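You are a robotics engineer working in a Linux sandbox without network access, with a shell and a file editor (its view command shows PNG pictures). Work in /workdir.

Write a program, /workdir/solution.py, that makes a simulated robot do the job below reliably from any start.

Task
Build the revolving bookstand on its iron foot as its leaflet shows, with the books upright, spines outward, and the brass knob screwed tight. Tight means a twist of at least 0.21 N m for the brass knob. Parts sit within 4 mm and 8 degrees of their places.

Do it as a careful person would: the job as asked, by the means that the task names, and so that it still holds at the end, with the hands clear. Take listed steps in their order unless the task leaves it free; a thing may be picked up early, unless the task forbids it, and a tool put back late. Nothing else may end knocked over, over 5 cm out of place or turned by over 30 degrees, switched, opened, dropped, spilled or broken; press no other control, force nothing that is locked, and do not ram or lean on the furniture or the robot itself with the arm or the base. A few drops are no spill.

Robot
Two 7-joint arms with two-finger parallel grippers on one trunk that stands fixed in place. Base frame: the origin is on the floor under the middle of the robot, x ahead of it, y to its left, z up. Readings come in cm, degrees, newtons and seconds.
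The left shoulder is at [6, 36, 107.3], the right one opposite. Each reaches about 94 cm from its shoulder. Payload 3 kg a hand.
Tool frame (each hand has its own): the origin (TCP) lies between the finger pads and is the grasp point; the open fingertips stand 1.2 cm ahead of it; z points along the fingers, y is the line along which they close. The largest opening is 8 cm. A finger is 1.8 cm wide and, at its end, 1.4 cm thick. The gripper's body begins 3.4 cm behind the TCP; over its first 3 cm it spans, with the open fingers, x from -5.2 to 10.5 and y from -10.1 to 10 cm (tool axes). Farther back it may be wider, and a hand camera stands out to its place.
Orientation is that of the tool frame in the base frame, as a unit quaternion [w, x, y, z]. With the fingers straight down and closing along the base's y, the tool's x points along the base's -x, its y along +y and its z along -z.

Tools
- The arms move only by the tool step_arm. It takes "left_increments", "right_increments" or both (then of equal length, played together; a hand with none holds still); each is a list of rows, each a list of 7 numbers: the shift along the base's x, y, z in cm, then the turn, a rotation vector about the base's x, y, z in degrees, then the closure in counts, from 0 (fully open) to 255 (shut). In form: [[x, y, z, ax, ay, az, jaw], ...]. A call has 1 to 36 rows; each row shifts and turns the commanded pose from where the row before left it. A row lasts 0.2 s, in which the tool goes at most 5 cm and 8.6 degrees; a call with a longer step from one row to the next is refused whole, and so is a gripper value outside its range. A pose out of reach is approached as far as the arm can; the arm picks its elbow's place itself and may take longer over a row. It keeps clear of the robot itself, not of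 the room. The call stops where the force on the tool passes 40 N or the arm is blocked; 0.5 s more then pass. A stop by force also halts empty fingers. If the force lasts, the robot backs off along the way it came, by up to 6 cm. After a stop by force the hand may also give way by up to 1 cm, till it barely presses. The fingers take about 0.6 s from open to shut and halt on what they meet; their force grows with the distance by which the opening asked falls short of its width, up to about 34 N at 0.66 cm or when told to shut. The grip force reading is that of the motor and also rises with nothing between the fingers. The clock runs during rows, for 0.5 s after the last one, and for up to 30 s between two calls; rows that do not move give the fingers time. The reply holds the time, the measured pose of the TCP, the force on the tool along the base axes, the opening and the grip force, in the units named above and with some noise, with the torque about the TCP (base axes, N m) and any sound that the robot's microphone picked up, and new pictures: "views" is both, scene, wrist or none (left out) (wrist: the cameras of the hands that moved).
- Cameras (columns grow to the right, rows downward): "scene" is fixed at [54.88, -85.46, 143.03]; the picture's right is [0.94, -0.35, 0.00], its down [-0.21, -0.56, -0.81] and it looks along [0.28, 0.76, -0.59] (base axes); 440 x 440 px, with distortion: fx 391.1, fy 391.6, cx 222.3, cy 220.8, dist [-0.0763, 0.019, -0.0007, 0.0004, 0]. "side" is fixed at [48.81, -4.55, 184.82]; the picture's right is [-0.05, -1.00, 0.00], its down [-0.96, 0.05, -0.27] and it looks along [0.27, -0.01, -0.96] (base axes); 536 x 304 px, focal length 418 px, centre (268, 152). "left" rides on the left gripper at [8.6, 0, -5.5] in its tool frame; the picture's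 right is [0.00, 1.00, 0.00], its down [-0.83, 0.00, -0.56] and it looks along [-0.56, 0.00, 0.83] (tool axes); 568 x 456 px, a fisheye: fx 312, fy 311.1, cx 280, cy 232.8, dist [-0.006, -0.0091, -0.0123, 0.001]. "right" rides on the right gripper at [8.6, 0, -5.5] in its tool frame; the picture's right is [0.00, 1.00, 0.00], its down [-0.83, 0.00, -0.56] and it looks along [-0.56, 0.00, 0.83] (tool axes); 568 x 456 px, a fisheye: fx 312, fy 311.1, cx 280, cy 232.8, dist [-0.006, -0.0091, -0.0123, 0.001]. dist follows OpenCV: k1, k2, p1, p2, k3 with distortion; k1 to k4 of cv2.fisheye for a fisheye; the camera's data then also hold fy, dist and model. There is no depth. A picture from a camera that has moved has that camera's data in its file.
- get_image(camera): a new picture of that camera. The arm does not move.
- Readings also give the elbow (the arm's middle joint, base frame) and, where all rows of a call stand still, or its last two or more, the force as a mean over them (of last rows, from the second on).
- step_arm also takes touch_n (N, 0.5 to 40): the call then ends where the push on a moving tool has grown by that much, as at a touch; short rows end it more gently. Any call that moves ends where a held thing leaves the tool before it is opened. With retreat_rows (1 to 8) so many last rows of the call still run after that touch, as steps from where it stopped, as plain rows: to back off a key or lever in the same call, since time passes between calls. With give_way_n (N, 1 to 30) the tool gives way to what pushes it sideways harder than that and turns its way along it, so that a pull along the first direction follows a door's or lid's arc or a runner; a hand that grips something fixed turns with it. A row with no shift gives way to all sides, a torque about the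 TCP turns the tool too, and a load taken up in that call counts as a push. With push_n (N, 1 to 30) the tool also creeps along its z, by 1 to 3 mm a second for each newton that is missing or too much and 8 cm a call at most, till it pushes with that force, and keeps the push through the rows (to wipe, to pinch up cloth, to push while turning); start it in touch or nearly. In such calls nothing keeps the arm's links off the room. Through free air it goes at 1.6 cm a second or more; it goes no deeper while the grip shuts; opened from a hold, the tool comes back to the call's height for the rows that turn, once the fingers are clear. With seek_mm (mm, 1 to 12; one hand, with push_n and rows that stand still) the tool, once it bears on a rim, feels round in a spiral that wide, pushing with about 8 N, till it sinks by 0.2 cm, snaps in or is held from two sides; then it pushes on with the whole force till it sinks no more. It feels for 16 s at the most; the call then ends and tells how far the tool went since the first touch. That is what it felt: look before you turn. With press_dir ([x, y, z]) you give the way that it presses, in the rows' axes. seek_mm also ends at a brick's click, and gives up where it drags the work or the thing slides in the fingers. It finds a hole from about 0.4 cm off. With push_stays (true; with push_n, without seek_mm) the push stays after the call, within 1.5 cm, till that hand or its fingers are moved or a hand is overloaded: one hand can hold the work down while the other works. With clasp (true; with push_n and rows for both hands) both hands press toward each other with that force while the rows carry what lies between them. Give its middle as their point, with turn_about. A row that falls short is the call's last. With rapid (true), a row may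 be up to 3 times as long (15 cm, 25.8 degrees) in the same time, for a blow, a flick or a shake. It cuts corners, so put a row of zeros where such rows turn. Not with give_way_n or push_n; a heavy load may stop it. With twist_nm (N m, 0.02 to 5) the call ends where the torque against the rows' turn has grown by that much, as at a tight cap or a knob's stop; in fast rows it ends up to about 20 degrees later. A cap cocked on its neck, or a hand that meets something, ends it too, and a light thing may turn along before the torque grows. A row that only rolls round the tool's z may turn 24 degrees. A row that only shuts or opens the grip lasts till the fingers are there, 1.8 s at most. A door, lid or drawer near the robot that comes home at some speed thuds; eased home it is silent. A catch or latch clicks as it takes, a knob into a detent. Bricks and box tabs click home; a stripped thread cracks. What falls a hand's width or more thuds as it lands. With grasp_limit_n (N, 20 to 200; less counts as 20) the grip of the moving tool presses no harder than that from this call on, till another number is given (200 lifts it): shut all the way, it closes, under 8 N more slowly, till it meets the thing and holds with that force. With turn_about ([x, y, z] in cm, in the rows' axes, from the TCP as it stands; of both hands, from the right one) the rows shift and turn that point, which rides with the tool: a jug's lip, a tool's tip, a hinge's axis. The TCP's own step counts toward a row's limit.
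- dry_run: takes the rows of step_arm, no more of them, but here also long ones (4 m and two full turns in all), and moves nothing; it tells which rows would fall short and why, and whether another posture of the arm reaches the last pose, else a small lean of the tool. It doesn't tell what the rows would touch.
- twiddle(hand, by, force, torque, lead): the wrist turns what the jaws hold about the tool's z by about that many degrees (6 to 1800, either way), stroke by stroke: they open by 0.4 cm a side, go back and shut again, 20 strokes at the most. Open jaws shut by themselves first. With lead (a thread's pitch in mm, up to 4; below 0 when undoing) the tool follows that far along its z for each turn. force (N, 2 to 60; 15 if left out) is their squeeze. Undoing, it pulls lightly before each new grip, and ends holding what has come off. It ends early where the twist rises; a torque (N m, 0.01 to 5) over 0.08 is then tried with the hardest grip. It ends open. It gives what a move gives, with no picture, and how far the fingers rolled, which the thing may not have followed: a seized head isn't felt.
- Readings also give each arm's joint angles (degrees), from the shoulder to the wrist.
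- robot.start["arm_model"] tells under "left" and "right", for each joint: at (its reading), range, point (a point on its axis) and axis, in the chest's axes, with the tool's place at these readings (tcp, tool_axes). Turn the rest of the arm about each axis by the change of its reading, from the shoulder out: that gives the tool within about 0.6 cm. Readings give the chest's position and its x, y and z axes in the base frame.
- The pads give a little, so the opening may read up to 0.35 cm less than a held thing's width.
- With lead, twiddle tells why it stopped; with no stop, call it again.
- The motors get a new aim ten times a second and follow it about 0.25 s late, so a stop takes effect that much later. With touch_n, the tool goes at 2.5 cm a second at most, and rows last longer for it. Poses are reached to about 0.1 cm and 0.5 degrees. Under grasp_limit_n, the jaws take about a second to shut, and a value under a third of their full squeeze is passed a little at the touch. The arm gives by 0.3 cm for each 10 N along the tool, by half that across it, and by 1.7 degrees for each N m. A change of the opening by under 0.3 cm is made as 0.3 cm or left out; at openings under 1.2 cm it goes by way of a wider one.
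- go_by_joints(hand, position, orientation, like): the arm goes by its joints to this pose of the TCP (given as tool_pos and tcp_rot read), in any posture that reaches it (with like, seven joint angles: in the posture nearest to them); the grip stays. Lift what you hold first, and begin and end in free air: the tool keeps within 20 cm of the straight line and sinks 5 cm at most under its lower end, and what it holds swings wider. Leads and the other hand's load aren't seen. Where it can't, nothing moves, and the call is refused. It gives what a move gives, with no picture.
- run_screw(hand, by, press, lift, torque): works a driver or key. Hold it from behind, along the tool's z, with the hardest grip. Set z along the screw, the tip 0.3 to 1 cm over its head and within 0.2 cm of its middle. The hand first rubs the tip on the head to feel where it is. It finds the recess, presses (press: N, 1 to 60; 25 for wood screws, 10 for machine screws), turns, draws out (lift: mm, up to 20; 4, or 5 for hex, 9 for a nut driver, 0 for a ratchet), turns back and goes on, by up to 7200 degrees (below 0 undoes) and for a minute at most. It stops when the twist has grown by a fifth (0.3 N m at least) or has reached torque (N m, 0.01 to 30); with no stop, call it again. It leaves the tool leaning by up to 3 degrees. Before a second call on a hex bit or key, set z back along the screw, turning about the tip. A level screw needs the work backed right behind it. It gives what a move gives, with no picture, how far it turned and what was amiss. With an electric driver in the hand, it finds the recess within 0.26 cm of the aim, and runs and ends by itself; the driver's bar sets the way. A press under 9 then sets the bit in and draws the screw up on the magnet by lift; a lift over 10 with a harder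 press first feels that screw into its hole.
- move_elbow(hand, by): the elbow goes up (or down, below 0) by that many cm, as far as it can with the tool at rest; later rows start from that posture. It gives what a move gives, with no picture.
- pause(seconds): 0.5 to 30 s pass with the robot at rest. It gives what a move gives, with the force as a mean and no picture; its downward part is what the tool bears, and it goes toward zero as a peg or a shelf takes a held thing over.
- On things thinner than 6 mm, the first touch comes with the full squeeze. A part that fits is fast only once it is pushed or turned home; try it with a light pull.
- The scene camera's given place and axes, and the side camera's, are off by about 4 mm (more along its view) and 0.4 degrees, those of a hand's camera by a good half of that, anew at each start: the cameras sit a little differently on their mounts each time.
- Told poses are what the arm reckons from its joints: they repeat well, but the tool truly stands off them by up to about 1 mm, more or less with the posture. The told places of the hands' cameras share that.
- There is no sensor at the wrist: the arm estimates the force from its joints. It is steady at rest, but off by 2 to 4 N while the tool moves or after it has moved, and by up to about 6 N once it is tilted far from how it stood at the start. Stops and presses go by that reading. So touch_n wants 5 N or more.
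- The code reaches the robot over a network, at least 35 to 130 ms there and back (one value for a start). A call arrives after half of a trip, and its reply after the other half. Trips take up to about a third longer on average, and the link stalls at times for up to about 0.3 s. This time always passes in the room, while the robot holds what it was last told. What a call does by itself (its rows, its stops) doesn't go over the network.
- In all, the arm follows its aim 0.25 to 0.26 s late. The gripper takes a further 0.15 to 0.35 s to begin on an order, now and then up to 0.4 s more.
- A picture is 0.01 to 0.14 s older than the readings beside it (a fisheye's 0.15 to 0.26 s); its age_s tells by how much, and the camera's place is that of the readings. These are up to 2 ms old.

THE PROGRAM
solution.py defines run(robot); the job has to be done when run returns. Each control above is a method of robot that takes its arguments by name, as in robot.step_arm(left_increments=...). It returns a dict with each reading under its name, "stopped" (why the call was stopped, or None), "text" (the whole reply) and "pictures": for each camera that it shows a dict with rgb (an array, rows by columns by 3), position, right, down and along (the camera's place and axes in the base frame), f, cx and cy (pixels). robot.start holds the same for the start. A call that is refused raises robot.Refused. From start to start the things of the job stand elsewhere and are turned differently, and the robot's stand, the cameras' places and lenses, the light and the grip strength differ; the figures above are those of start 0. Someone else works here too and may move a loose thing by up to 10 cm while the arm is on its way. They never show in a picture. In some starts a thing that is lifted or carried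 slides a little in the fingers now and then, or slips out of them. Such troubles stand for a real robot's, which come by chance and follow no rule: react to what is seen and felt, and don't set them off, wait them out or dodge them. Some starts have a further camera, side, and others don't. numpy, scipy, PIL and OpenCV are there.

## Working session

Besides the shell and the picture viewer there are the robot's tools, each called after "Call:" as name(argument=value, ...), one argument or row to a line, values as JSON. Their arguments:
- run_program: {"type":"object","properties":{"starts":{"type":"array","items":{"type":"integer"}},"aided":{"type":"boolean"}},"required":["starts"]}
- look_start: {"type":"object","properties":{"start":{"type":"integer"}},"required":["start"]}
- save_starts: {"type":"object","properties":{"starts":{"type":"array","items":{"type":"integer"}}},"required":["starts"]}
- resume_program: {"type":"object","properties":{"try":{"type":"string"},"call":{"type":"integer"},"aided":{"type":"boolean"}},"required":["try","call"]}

Start 0 reads:
time: 0.0
left_tool_pos: [55.33, 14.3, 101.96]
left_tcp_rot: [0.0, 0.002, 1.0, 0.001]
left_ft_force: [0.0, 0.0, 0.0]
left_ft_torque: [0.0, 0.0, 0.0]
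left_opening: 8.0
left_gripper_force: 0.1
left_joint angles: [18.4, 1.8, 5.4, 124.3, -0.3, 54.0, 23.8]
left_elbow: [14.5, 32.41, 138.6]
right_tool_pos: [45.92, -36.37, 109.89]
right_tcp_rot: [0.0, 0.0, 1.0, 0.0]
right_ft_force: [0.0, 0.0, 0.0]
right_ft_torque: [0.0, 0.0, 0.0]
right_opening: 8.0
right_gripper_force: 0.1
right_joint angles: [0.9, -27.3, -1.3, 142.0, -0.6, 65.3, 0.0]
right_elbow: [-1.22, -36.31, 139.21]
chest position: [-0.01, 0.0, 107.3]
chest axes: [[1.0, 0.0, 0.0], [0.0, 1.0, 0.0], [0.0, 0.0, 1.0]]
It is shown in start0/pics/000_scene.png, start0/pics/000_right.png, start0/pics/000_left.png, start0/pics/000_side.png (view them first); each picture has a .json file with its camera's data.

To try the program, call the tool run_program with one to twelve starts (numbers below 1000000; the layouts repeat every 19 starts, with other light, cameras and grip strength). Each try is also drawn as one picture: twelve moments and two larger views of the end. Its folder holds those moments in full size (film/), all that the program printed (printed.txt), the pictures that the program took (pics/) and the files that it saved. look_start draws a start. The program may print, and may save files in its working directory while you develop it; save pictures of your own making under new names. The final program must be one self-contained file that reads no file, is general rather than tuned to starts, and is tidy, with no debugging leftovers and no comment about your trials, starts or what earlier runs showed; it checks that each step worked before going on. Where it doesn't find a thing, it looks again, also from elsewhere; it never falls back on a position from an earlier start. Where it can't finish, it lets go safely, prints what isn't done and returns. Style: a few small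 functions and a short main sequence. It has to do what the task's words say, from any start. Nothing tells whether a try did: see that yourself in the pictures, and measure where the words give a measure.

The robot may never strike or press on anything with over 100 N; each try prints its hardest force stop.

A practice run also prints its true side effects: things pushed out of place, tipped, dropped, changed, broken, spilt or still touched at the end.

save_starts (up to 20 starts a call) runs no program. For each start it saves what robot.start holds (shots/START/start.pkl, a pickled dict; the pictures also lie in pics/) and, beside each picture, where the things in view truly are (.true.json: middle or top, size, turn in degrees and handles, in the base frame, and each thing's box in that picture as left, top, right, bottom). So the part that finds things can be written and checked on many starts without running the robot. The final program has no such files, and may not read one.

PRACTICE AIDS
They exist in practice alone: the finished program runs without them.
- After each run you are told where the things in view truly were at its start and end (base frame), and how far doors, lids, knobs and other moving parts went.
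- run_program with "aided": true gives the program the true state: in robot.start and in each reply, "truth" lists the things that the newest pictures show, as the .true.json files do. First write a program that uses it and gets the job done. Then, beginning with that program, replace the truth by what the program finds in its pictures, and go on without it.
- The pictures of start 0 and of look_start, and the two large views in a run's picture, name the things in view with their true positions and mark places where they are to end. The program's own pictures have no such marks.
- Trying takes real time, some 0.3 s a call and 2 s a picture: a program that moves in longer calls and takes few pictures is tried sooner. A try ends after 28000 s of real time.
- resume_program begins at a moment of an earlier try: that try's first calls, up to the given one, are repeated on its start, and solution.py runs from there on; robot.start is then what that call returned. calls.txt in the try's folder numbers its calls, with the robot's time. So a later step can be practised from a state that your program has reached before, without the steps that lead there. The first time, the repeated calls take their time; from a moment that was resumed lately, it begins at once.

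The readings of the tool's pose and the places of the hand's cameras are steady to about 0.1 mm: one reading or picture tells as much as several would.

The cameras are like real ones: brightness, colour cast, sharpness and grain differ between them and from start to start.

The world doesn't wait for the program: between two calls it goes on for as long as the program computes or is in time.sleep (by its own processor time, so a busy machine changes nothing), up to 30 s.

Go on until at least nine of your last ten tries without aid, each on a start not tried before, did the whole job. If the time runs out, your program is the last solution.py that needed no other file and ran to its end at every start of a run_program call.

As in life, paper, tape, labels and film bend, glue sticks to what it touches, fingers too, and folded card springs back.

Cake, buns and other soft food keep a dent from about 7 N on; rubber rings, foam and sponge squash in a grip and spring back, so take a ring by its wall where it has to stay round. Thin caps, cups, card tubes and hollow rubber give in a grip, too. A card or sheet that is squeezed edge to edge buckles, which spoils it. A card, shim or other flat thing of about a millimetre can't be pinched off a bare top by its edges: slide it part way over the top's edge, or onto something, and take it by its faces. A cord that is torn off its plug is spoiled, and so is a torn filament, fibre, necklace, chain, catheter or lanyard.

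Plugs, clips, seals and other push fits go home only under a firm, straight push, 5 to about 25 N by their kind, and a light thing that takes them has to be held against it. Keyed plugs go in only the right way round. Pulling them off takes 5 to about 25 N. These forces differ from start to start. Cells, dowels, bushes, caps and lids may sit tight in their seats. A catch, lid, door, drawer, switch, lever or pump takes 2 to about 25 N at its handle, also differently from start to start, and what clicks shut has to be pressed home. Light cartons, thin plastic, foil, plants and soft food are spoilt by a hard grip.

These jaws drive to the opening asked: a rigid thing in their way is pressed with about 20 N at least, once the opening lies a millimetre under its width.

```bash
cd /workdir; ls -laR . | head -50; cat start0/pics/*.json; nproc; python3 -V; python3 -c "import cv2, scipy, numpy; print(cv2.__version__, scipy.__version__, numpy.__version__)"; pip list 2>/dev/null
```

```text
.:
total 16
drwxr-xr-x  4 agent agent 4096 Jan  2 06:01 .
drwxr-xr-x 22 root  root  4096 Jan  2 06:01 ..
drwxr-xr-x  2 agent agent 4096 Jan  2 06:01 pics
drwxr-xr-x  3 agent agent 4096 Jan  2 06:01 start0

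./pics:
total 8
drwxr-xr-x 2 agent agent 4096 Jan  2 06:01 .
drwxr-xr-x 4 agent agent 4096 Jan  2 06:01 ..

./start0:
total 12
drwxr-xr-x 3 agent agent 4096 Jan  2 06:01 .
drwxr-xr-x 4 agent agent 4096 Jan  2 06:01 ..
drwxr-xr-x 2 agent agent 4096 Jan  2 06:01 pics

./start0/pics:
total 1344
drwxr-xr-x 2 agent agent   4096 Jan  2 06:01 .
drwxr-xr-x 3 agent agent   4096 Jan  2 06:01 ..
-rw-r--r-- 1 agent agent    265 Jan  1  1970 000_left.json
-rw-r--r-- 1 agent agent 355594 Jan  1  1970 000_left.png
-rw-r--r-- 1 agent agent    271 Jan  1  1970 000_right.json
-rw-r--r-- 1 agent agent 348831 Jan  1  1970 000_right.png
-rw-r--r-- 1 agent agent    271 Jan  1  1970 000_scene.json
-rw-r--r-- 1 agent agent 324020 Jan  1  1970 000_scene.png
-rw-r--r-- 1 agent agent    195 Jan  1  1970 000_side.json
-rw-r--r-- 1 agent agent 312297 Jan  1  1970 000_side.png
{"position": [46.7, 14.38, 107.36], "right": [0.0027, 1.0, 0.0024], "down": [0.8272, -0.0035, 0.562], "along": [0.562, 0.0005, -0.8272], "f": 312.0, "cx": 280.0, "cy": 232.8, "fy": 311.1, "dist": [-0.006, -0.0091, -0.0123, 0.001], "model": "fisheye", "age_s": 0.22}{"position": [37.43, -36.27, 115.31], "right": [-0.0002, 1.0, 0.0007], "down": [0.8273, -0.0003, 0.5618], "along": [0.5618, 0.0007, -0.8273], "f": 312.0, "cx": 280.0, "cy": 232.8, "fy": 311.1, "dist": [-0.006, -0.0091, -0.0123, 0.001], "model": "fisheye", "age_s": 0.204}{"position": [54.88, -85.46, 143.03], "right": [0.9377, -0.3474, 0.0], "down": [-0.2056, -0.555, -0.806], "along": [0.28, 0.7558, -0.5919], "f": 391.1, "cx": 222.3, "cy": 220.8, "fy": 391.6, "dist": [-0.0763, 0.019, -0.0007, 0.0004, 0], "model": "radial", "age_s": 0.042}{"position": [48.81, -4.55, 184.82], "right": [-0.0539, -0.9985, 0.0], "down": [-0.9623, 0.0519, -0.267], "along": [0.2666, -0.0144, -0.9637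], "f": 417.6, "cx": 268.0, "cy": 152.0, "age_s": 0.04}2
Python 3.13.15
4.12.0 1.16.1 2.3.5
```

View /workdir/start0/pics/000_scene.png

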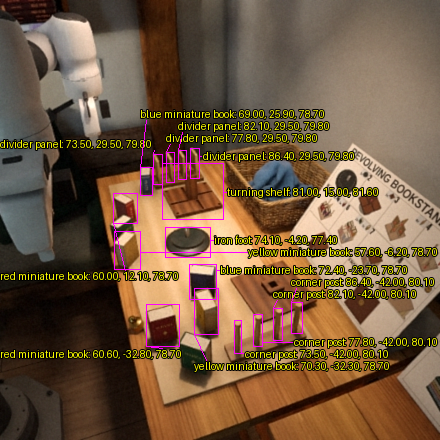

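View /workdir/start0/pics/000_right.png

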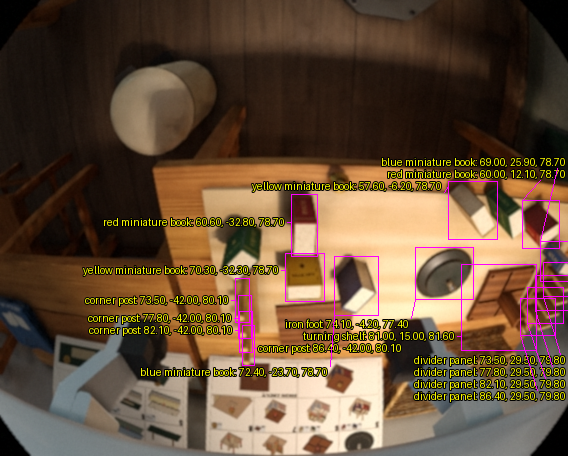

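View /workdir/start0/pics/000_left.png

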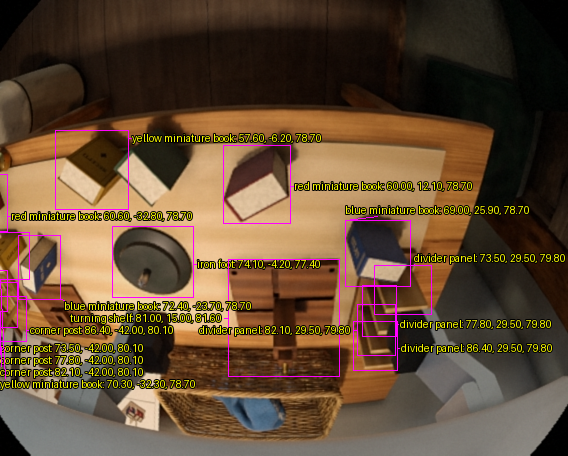

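View /workdir/start0/pics/000_side.png

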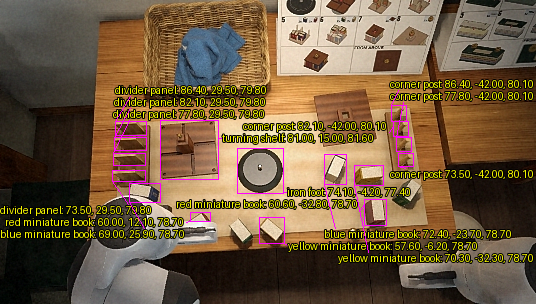

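Call:
save_starts(
  starts=[0,1,2,3,4,5,6,7,8,9,10,11,12,13,14,15,16,17,18],
)

```text
shots/0: start.pkl, pics/000_scene.true.json, pics/000_right.true.json, pics/000_left.true.json, pics/000_side.true.json
shots/1: start.pkl, pics/000_scene.true.json, pics/000_right.true.json, pics/000_left.true.json, pics/000_side.true.json
shots/2: start.pkl, pics/000_scene.true.json, pics/000_right.true.json, pics/000_left.true.json, pics/000_side.true.json
shots/3: start.pkl, pics/000_scene.true.json, pics/000_right.true.json, pics/000_left.true.json, pics/000_side.true.json
shots/4: start.pkl, pics/000_scene.true.json, pics/000_right.true.json, pics/000_left.true.json, pics/000_side.true.json
shots/5: start.pkl, pics/000_scene.true.json, pics/000_right.true.json, pics/000_left.true.json, pics/000_side.true.json
shots/6: start.pkl, pics/000_scene.true.json, pics/000_right.true.json, pics/000_left.true.json, pics/000_side.true.json
shots/7: start.pkl, pics/000_scene.true.json, pics/000_right.true.json, pics/000_left.true.json, pics/000_side.true.json
shots/8: start.pkl, pics/000_scene.true.json, pics/000_right.true.json, pics/000_left.true.json, pics/000_side.true.json
shots/9: start.pkl, pics/000_scene.true.json, pics/000_right.true.json, pics/000_left.true.json, pics/000_side.true.json
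shots/10: start.pkl, pics/000_scene.true.json, pics/000_right.true.json, pics/000_left.true.json, pics/000_side.true.json
shots/11: start.pkl, pics/000_scene.true.json, pics/000_right.true.json, pics/000_left.true.json, pics/000_side.true.json
shots/12: start.pkl, pics/000_scene.true.json, pics/000_right.true.json, pics/000_left.true.json, pics/000_side.true.json
shots/13: start.pkl, pics/000_scene.true.json, pics/000_right.true.json, pics/000_left.true.json, pics/000_side.true.json
shots/14: start.pkl, pics/000_scene.true.json, pics/000_right.true.json, pics/000_left.true.json, pics/000_side.true.json
shots/15: start.pkl, pics/000_scene.true.json, pics/000_right.true.json, pics/000_left.true.json, pics/000_side.true.json
shots/16: start.pkl, pics/000_scene.true.json, pics/000_right.true.json, pics/000_left.true.json, pics/000_side.true.json
shots/17: start.pkl, pics/000_scene.true.json, pics/000_right.true.json, pics/000_left.true.json, pics/000_side.true.json
shots/18: start.pkl, pics/000_scene.true.json, pics/000_right.true.json, pics/000_left.true.json, pics/000_side.true.json
```

```bash
cd /workdir; ls -R shots/0; cat shots/0/pics/000_side.true.json; echo; cat shots/0/pics/000_scene.true.json; python3 -c "
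import pickle
d=pickle.load(open('shots/0/start.pkl','rb'))
for k,v in d.items():
    if k=='pictures':
        for c,p in v.items():
            print(c,{kk:(vv.shape if hasattr(vv,'shape') else vv) for kk,vv in p.items()})
    else: print(k,':',v)
"
```

```text
shots/0:
pics
start.pkl

shots/0/pics:
000_left.json
000_left.png
000_left.true.json
000_right.json
000_right.png
000_right.true.json
000_scene.json
000_scene.png
000_scene.true.json
000_side.json
000_side.png
000_side.true.json
{"time_s": 0.0, "things": [{"name": "iron foot", "centre": [74.1, -4.2, 77.4], "size": [12.4, 12.4, 5.1], "yaw": -142.0, "tilt": 0, "foot_top_z": [74.9, 80.0], "box": [237, 148, 283, 193]}, {"name": "turning shelf", "centre": [81.0, 15.0, 81.6], "size": [15.0, 15.0, 13.4], "yaw": -88.0, "tilt": 0, "foot_top_z": [74.9, 88.3], "box": [160, 120, 218, 179]}, {"name": "divider panel", "centre": [73.5, 29.5, 79.8], "size": [5.6, 0.8, 9.5], "yaw": -90.0, "tilt": 0, "foot_top_z": [75.1, 84.6], "box": [112, 170, 145, 181]}, {"name": "divider panel", "centre": [77.8, 29.5, 79.8], "size": [5.6, 0.8, 9.5], "yaw": -90.0, "tilt": 0, "foot_top_z": [75.1, 84.6], "box": [113, 153, 145, 165]}, {"name": "divider panel", "centre": [82.1, 29.5, 79.8], "size": [5.6, 0.8, 9.5], "yaw": -90.0, "tilt": 0, "foot_top_z": [75.1, 84.6], "box": [114, 137, 146, 150]}, {"name": "divider panel", "centre": [86.4, 29.5, 79.8], "size": [5.6, 0.8, 9.5], "yaw": -90.0, "tilt": 0, "foot_top_z": [75.1, 84.6], "box": [115, 121, 146, 135]}, {"name": "corner post", "centre": [73.5, -42.0, 80.1], "size": [1.3, 1.3, 9.4], "yaw": -90.0, "tilt": 0, "foot_top_z": [75.4, 84.8], "box": [398, 153, 413, 166]}, {"name": "corner post", "centre": [77.8, -42.0, 80.1], "size": [1.3, 1.3, 9.4], "yaw": -90.0, "tilt": 0, "foot_top_z": [75.4, 84.8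], "box": [396, 137, 411, 151]}, {"name": "corner post", "centre": [82.1, -42.0, 80.1], "size": [1.3, 1.3, 9.4], "yaw": -90.0, "tilt": 0, "foot_top_z": [75.4, 84.8], "box": [393, 121, 408, 136]}, {"name": "corner post", "centre": [86.4, -42.0, 80.1], "size": [1.3, 1.3, 9.4], "yaw": -90.0, "tilt": 0, "foot_top_z": [75.4, 84.8], "box": [391, 105, 406, 121]}, {"name": "red miniature book", "centre": [60.0, 12.1, 78.7], "size": [3.0, 5.5, 7.6], "yaw": 31.0, "tilt": 0, "foot_top_z": [74.9, 82.5], "box": [190, 212, 210, 221]}, {"name": "red miniature book", "centre": [60.6, -32.8, 78.7], "size": [3.0, 5.5, 7.6], "yaw": -90.0, "tilt": 0, "foot_top_z": [74.9, 82.5], "box": [364, 199, 386, 225]}, {"name": "blue miniature book", "centre": [72.4, -23.7, 78.7], "size": [3.0, 5.5, 7.6], "yaw": 62.0, "tilt": 0, "foot_top_z": [74.9, 82.5], "box": [324, 154, 346, 184]}, {"name": "blue miniature book", "centre": [69.0, 25.9, 78.7], "size": [3.0, 5.5, 7.6], "yaw": -13.0, "tilt": 0, "foot_top_z": [74.9, 82.5], "box": [129, 183, 160, 202]}, {"name": "yellow miniature book", "centre": [57.6, -6.2, 78.7], "size": [3.0, 5.5, 7.6], "yaw": 137.0, "tilt": 0, "foot_top_z": [74.9, 82.5], "box": [259, 217, 284, 243]}, {"name": "yellow miniature book", "centre": [70.3, -32.3, 78.7], "size": [3.0, 5.5, 7.6], "yaw": -177.0, "tilt": 0, "foot_top_z": [74.9, 82.5], "box": [354, 165, 383, 185]}]}
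{"time_s": 0.0, "things": [{"name": "iron foot", "centre": [74.1, -4.2, 77.4], "size": [12.4, 12.4, 5.1], "yaw": -142.0, "tilt": 0, "foot_top_z": [74.9, 80.0], "box": [165, 227, 210, 257]}, {"name": "turning shelf", "centre": [81.0, 15.0, 81.6], "size": [15.0, 15.0, 13.4], "yaw": -88.0, "tilt": 0, "foot_top_z": [74.9, 88.3], "box": [162, 163, 223, 219]}, {"name": "divider panel", "centre": [73.5, 29.5, 79.8], "size": [5.6, 0.8, 9.5], "yaw": -90.0, "tilt": 0, "foot_top_z": [75.1, 84.6], "box": [153, 154, 162, 184]}, {"name": "divider panel", "centre": [77.8, 29.5, 79.8], "size": [5.6, 0.8, 9.5], "yaw": -90.0, "tilt": 0, "foot_top_z": [75.1, 84.6], "box": [166, 152, 174, 182]}, {"name": "divider panel", "centre": [82.1, 29.5, 79.8], "size": [5.6, 0.8, 9.5], "yaw": -90.0, "tilt": 0, "foot_top_z": [75.1, 84.6], "box": [178, 150, 186, 179]}, {"name": "divider panel", "centre": [86.4, 29.5, 79.8], "size": [5.6, 0.8, 9.5], "yaw": -90.0, "tilt": 0, "foot_top_z": [75.1, 84.6], "box": [190, 148, 199, 178]}, {"name": "corner post", "centre": [73.5, -42.0, 80.1], "size": [1.3, 1.3, 9.4], "yaw": -90.0, "tilt": 0, "foot_top_z": [75.4, 84.8], "box": [234, 320, 241, 353]}, {"name": "corner post", "centre": [77.8, -42.0, 80.1], "size": [1.3, 1.3, 9.4], "yaw": -90.0, "tilt": 0, "foot_top_z": [75.4, 84.8], "box": [253, 314, 262, 346]}, {"name": "corner post", "centre": [82.1, -42.0, 80.1], "size": [1.3, 1.3, 9.4], "yaw": -90.0, "tilt": 0, "foot_top_z": [75.4, 84.8], "box": [273, 308, 282, 340]}, {"name": "corner post", "centre": [86.4, -42.0, 80.1], "size": [1.3, 1.3, 9.4], "yaw": -90.0, "tilt": 0, "foot_top_z": [75.4, 84.8], "box": [291, 302, 302, 333]}, {"name": "red miniature book", "centre": [60.0, 12.1, 78.7], "size": [3.0, 5.5, 7.6], "yaw": 31.0, "tilt": 0, "foot_top_z": [74.9, 82.5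], "box": [113, 193, 137, 223]}, {"name": "red miniature book", "centre": [60.6, -32.8, 78.7], "size": [3.0, 5.5, 7.6], "yaw": -90.0, "tilt": 0, "foot_top_z": [74.9, 82.5], "box": [146, 304, 179, 346]}, {"name": "blue miniature book", "centre": [72.4, -23.7, 78.7], "size": [3.0, 5.5, 7.6], "yaw": 62.0, "tilt": 0, "foot_top_z": [74.9, 82.5], "box": [189, 264, 216, 299]}, {"name": "blue miniature book", "centre": [69.0, 25.9, 78.7], "size": [3.0, 5.5, 7.6], "yaw": -13.0, "tilt": 0, "foot_top_z": [74.9, 82.5], "box": [140, 167, 152, 195]}, {"name": "yellow miniature book", "centre": [57.6, -6.2, 78.7], "size": [3.0, 5.5, 7.6], "yaw": 137.0, "tilt": 0, "foot_top_z": [74.9, 82.5], "box": [114, 231, 140, 269]}, {"name": "yellow miniature book", "centre": [70.3, -32.3, 78.7], "size": [3.0, 5.5, 7.6], "yaw": -177.0, "tilt": 0, "foot_top_z": [74.9, 82.5], "box": [194, 288, 218, 334]}]}stopped : None
text : time: 0.0
left_tool_pos: [55.33, 14.3, 101.96]
left_tcp_rot: [0.0, 0.002, 1.0, 0.001]
left_ft_force: [0.0, 0.0, 0.0]
left_ft_torque: [0.0, 0.0, 0.0]
left_opening: 8.0
left_gripper_force: 0.1
left_joint angles: [18.4, 1.8, 5.4, 124.3, -0.3, 54.0, 23.8]
left_elbow: [14.5, 32.41, 138.6]
right_tool_pos: [45.92, -36.37, 109.89]
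right_tcp_rot: [0.0, 0.0, 1.0, 0.0]
right_ft_force: [0.0, 0.0, 0.0]
right_ft_torque: [0.0, 0.0, 0.0]
right_opening: 8.0
right_gripper_force: 0.1
right_joint angles: [0.9, -27.3, -1.3, 142.0, -0.6, 65.3, 0.0]
right_elbow: [-1.22, -36.31, 139.21]
chest position: [-0.01, 0.0, 107.3]
chest axes: [[1.0, 0.0, 0.0], [0.0, 1.0, 0.0], [0.0, 0.0, 1.0]]
time : 0.0
left_tool_pos : [55.33, 14.3, 101.96]
left_tcp_rot : [0.0, 0.002, 1.0, 0.001]
left_ft_force : [0.0, 0.0, 0.0]
left_ft_torque : [0.0, 0.0, 0.0]
left_opening : 8.0
left_gripper_force : 0.1
left_joint angles : [18.4, 1.8, 5.4, 124.3, -0.3, 54.0, 23.8]
left_elbow : [14.5, 32.41, 138.6]
right_tool_pos : [45.92, -36.37, 109.89]
right_tcp_rot : [0.0, 0.0, 1.0, 0.0]
right_ft_force : [0.0, 0.0, 0.0]
right_ft_torque : [0.0, 0.0, 0.0]
right_opening : 8.0
right_gripper_force : 0.1
right_joint angles : [0.9, -27.3, -1.3, 142.0, -0.6, 65.3, 0.0]
right_elbow : [-1.22, -36.31, 139.21]
chest position : [-0.01, 0.0, 107.3]
chest axes : [[1.0, 0.0, 0.0], [0.0, 1.0, 0.0], [0.0, 0.0, 1.0]]
scene {'position': (3,), 'right': (3,), 'down': (3,), 'along': (3,), 'f': 391.1, 'cx': 222.3, 'cy': 220.8, 'fy': 391.6, 'dist': (5,), 'model': 'radial', 'age_s': 0.042, 'rgb': (440, 440, 3)}
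right {'position': (3,), 'right': (3,), 'down': (3,), 'along': (3,), 'f': 312.0, 'cx': 280.0, 'cy': 232.8, 'fy': 311.1, 'dist': (4,), 'model': 'fisheye', 'age_s': 0.204, 'rgb': (456, 568, 3)}
left {'position': (3,), 'right': (3,), 'down': (3,), 'along': (3,), 'f': 312.0, 'cx': 280.0, 'cy': 232.8, 'fy': 311.1, 'dist': (4,), 'model': 'fisheye', 'age_s': 0.22, 'rgb': (456, 568, 3)}
side {'position': (3,), 'right': (3,), 'down': (3,), 'along': (3,), 'f': 417.6, 'cx': 268.0, 'cy': 152.0, 'age_s': 0.04, 'rgb': (304, 536, 3)}
arm_model : {'left': {'at': [18.41, 1.79, 5.39, 124.32, -0.34, 53.97, 23.82], 'range': [[-164.0, 164.0], [-99.0, 99.0], [-164.0, 164.0], [6.0, 174.0], [-164.0, 164.0], [-33.0, 179.0], [-209.0, 119.0]], 'point': [[6.0, 36.0, 0.0], [6.0, 36.0, 0.0], [6.94, 35.69, 31.58], [14.48, 32.36, 31.33], [47.3, 17.83, 15.36], [47.3, 17.83, 15.36], [55.33, 14.28, 4.65]], 'axis': [[0.0, 0.0, -1.0], [0.3159, 0.9488, 0.0], [-0.0297, 0.0099, -0.9995], [0.4036, 0.9149, -0.0029], [-0.7385, 0.3277, 0.5893], [0.4068, 0.9135, 0.0019], [0.0004, -0.0023, 1.0]], 'slides': [False, False, False, False, False, False, False], 'tcp': [55.33, 14.3, -5.35], 'tool_axes': [[-1.0, 0.0032, 0.0005], [0.0032, 1.0, 0.0023], [-0.0004, 0.0023, -1.0]]}, 'right': {'at': [0.87, -27.32, -1.26, 142.04, -0.6, 65.32, 0.03], 'range': [[-164.0, 164.0], [-99.0, 99.0], [-164.0, 164.0], [6.0, 174.0], [-164.0, 164.0], [-33.0, 179.0], [-209.0, 119.0]], 'point': [[6.0, -36.0, 0.0], [6.0, -36.0, 0.0], [-8.5, -36.22, 28.08], [-1.17, -36.29, 31.86], [37.16, -36.37, 23.29], [37.16, -36.37, 23.29], [45.95, -36.36, 12.59]], 'axis': [[0.0, 0.0, 1.0], [-0.0152, 0.9999, 0.0], [-0.4589, -0.007, 0.8885], [0.0043, 0.9999, 0.0101], [0.9083, 0.0003, -0.4183], [-0.0001, 1.0, 0.0005], [-0.0008, 0.0005, -1.0]], 'slides': [False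, False, False, False, False, False, False], 'tcp': [45.94, -36.36, 2.59], 'tool_axes': [[-1.0, 0.0004, 0.0008], [0.0004, 1.0, 0.0005], [-0.0008, 0.0005, -1.0]]}}
```

```bash
cd /workdir; mkdir -p v; python3 -c "
import cv2, numpy as np
for c in ['scene','right','left','side']:
    im=cv2.imread(f'shots/0/pics/000_{c}.png')
    cv2.imwrite(f'v/0_{c}.png',cv2.resize(im,None,fx=2.5,fy=2.5,interpolation=cv2.INTER_CUBIC))
"
```

```text
(no output)
```

View /workdir/v/0_scene.png

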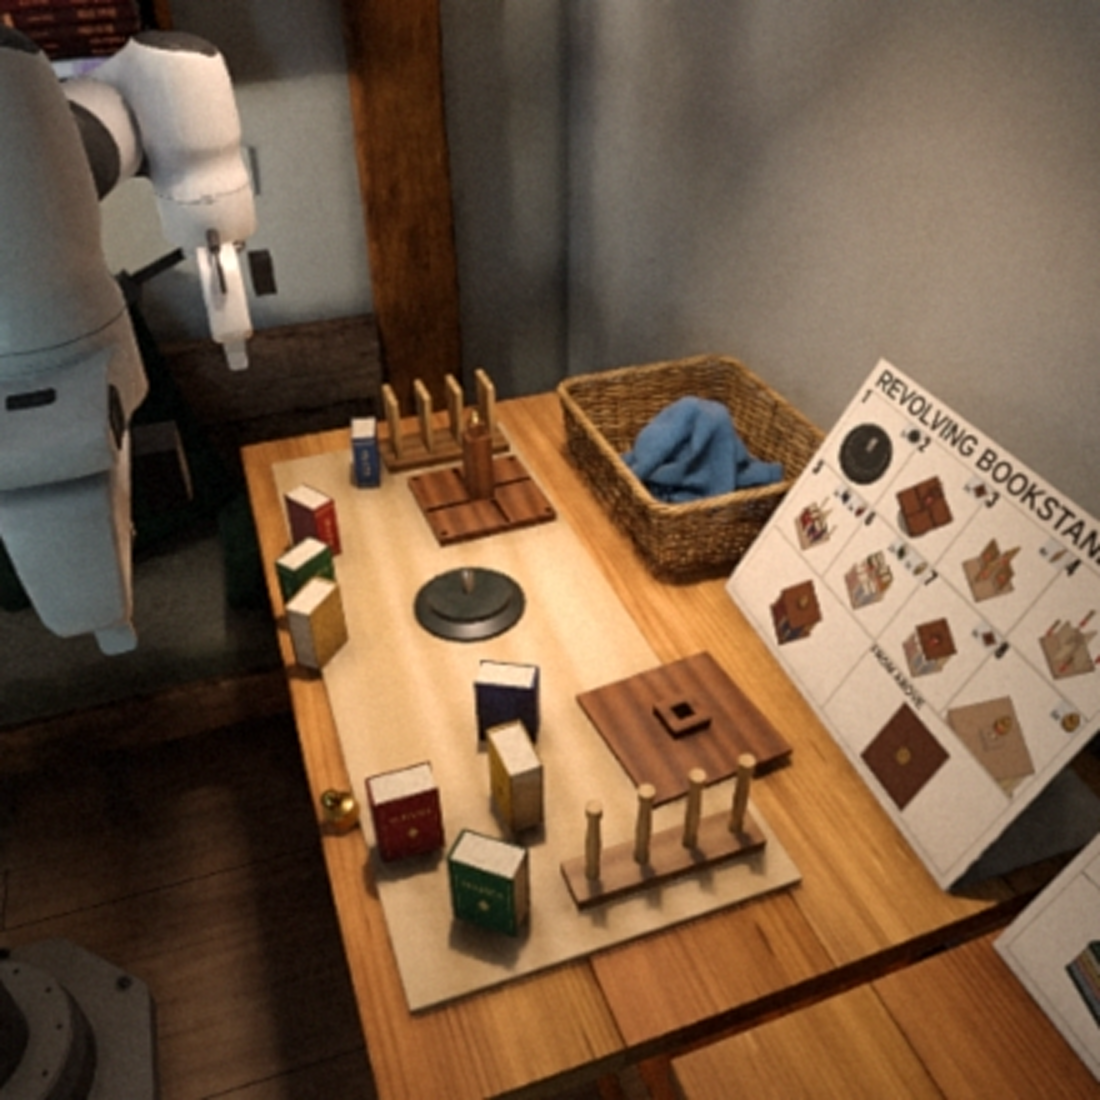

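View /workdir/v/0_side.png

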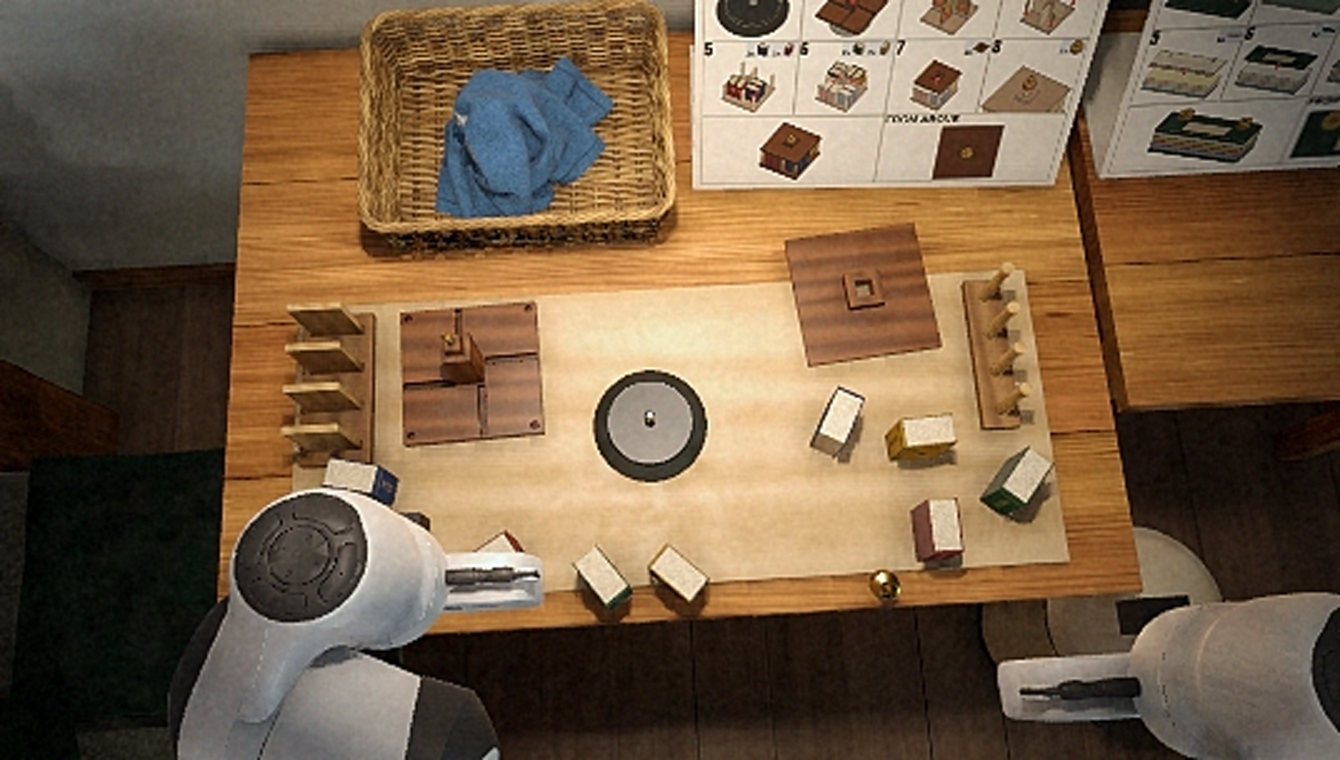

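View /workdir/v/0_left.png

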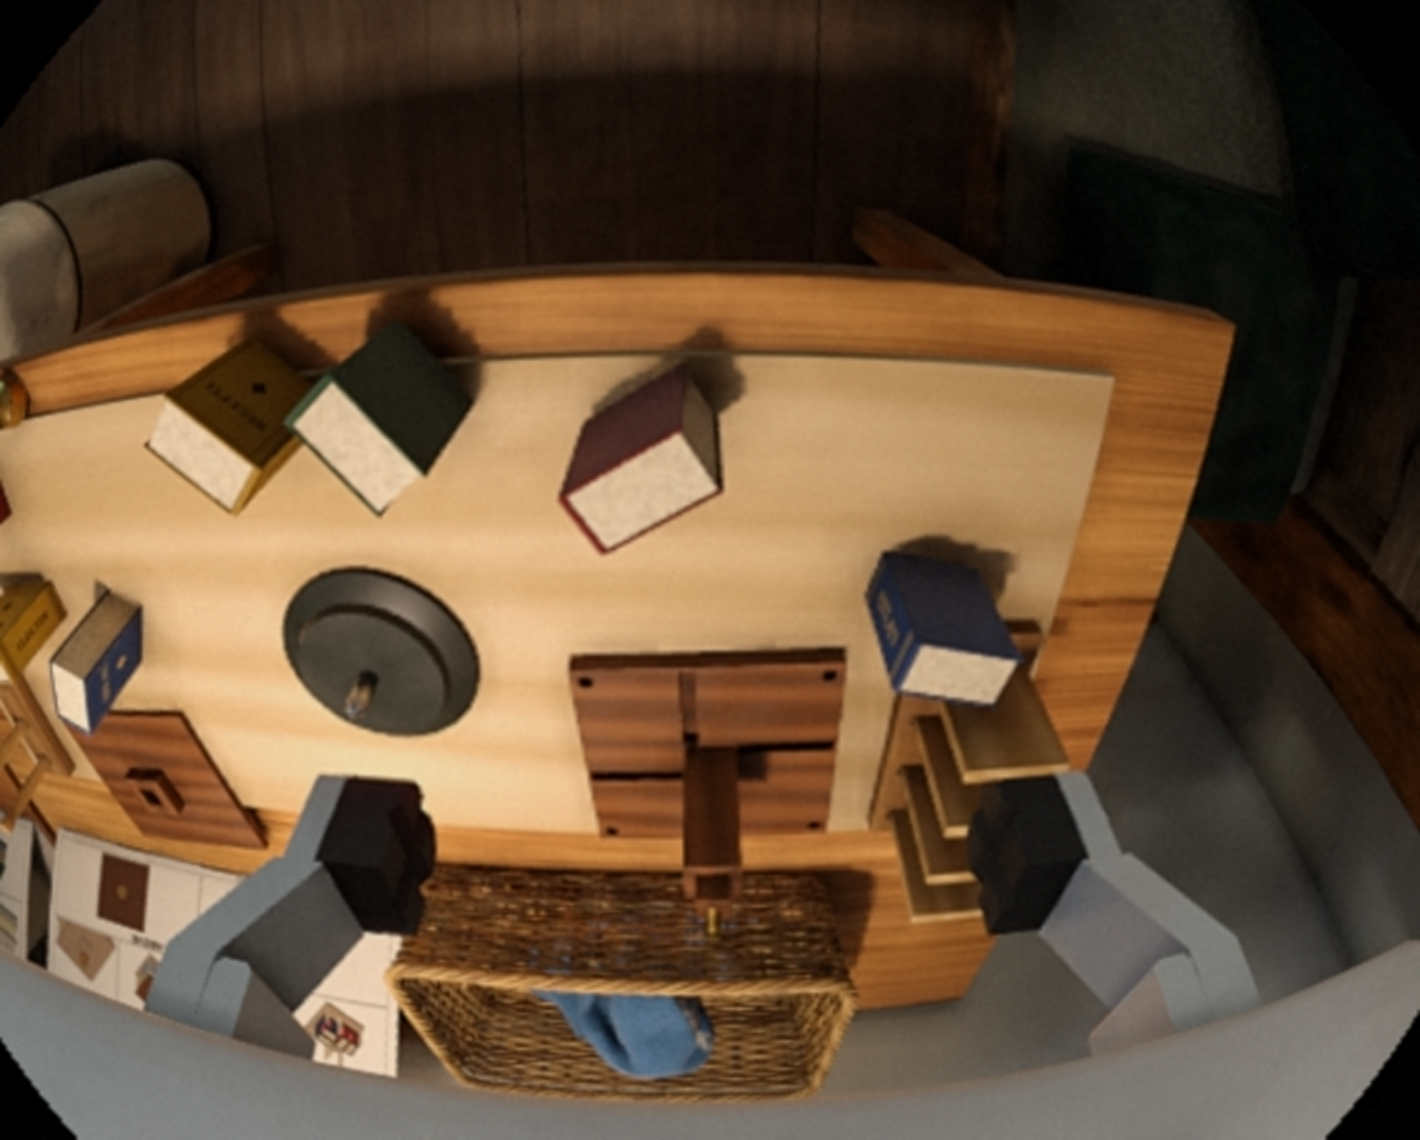

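```bash
cd /workdir; python3 -c "
import cv2, numpy as np, os, pickle
ims=[]
for s in range(19):
    im=cv2.imread(f'shots/{s}/pics/000_side.png')
    d=pickle.load(open(f'shots/{s}/start.pkl','rb'))
    print(s, [(c,d[c]['rgb'].shape, np.round(d[c]['position'],0).tolist()) for c in ['scene','side','left'] if c in d], d['left_tool_pos'], d['right_tool_pos'], d['chest position'])
    im=cv2.resize(im,(640,int(im.shape[0]*640/im.shape[1])))
    c=np.zeros((400,640,3),np.uint8); h=min(400,im.shape[0]); c[:h]=im[:h]
    cv2.putText(c,str(s),(5,30),0,1,(0,255,255),2)
    ims.append(c)
ims+= [np.zeros_like(ims[0])]*2
for k in range(0,18,9):
    cv2.imwrite(f'v/side_{k}.png',np.vstack([np.hstack(ims[k+i*3:k+i*3+3]) for i in range(3)]))
"
```

```text
0 [] [55.33, 14.3, 101.96] [45.92, -36.37, 109.89] [-0.01, 0.0, 107.3]
1 [] [49.81, 15.13, 105.16] [50.62, -32.35, 105.67] [0.0, -0.01, 107.31]
2 [] [61.91, 11.54, 109.29] [54.01, -40.7, 99.87] [-0.0, 0.0, 107.28]
3 [] [61.43, 10.75, 107.74] [45.73, -26.6, 107.36] [-0.0, 0.01, 107.31]
4 [] [42.68, 56.44, 100.4] [49.04, -34.6, 109.43] [-0.0, -0.01, 107.31]
5 [] [68.15, 14.72, 102.09] [54.86, -35.99, 99.63] [0.01, 0.01, 107.3]
6 [] [65.05, 22.73, 106.92] [53.9, -31.02, 99.7] [0.0, 0.01, 107.29]
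7 [] [53.87, 12.23, 105.51] [41.54, -31.97, 100.59] [-0.01, 0.0, 107.31]
8 [] [56.62, 10.4, 100.13] [60.12, -34.52, 100.62] [0.02, 0.0, 107.3]
9 [] [63.52, 15.94, 100.72] [46.21, -33.69, 108.44] [0.01, 0.01, 107.31]
10 [] [62.65, 22.32, 107.96] [53.39, -31.01, 107.31] [-0.02, -0.0, 107.29]
11 [] [51.91, 20.15, 102.49] [50.88, -30.35, 100.13] [-0.01, -0.02, 107.31]
12 [] [53.62, 22.3, 105.21] [60.05, -34.27, 99.45] [-0.0, -0.0, 107.31]
13 [] [50.9, 13.69, 103.35] [54.2, -39.54, 101.87] [0.01, -0.01, 107.28]
14 [] [53.08, 10.5, 108.26] [31.89, -69.06, 103.43] [0.0, 0.0, 107.3]
15 [] [48.09, 6.3, 103.41] [51.93, -37.08, 107.0] [0.0, 0.01, 107.3]
16 [] [65.59, 19.56, 108.31] [59.39, -31.32, 101.07] [0.0, 0.02, 107.31]
17 [] [68.61, 12.21, 109.16] [54.72, -32.38, 100.86] [0.0, 0.0, 107.31]
18 [] [62.21, 10.38, 109.16] [49.83, -36.06, 102.83] [0.0, 0.0, 107.29]
```

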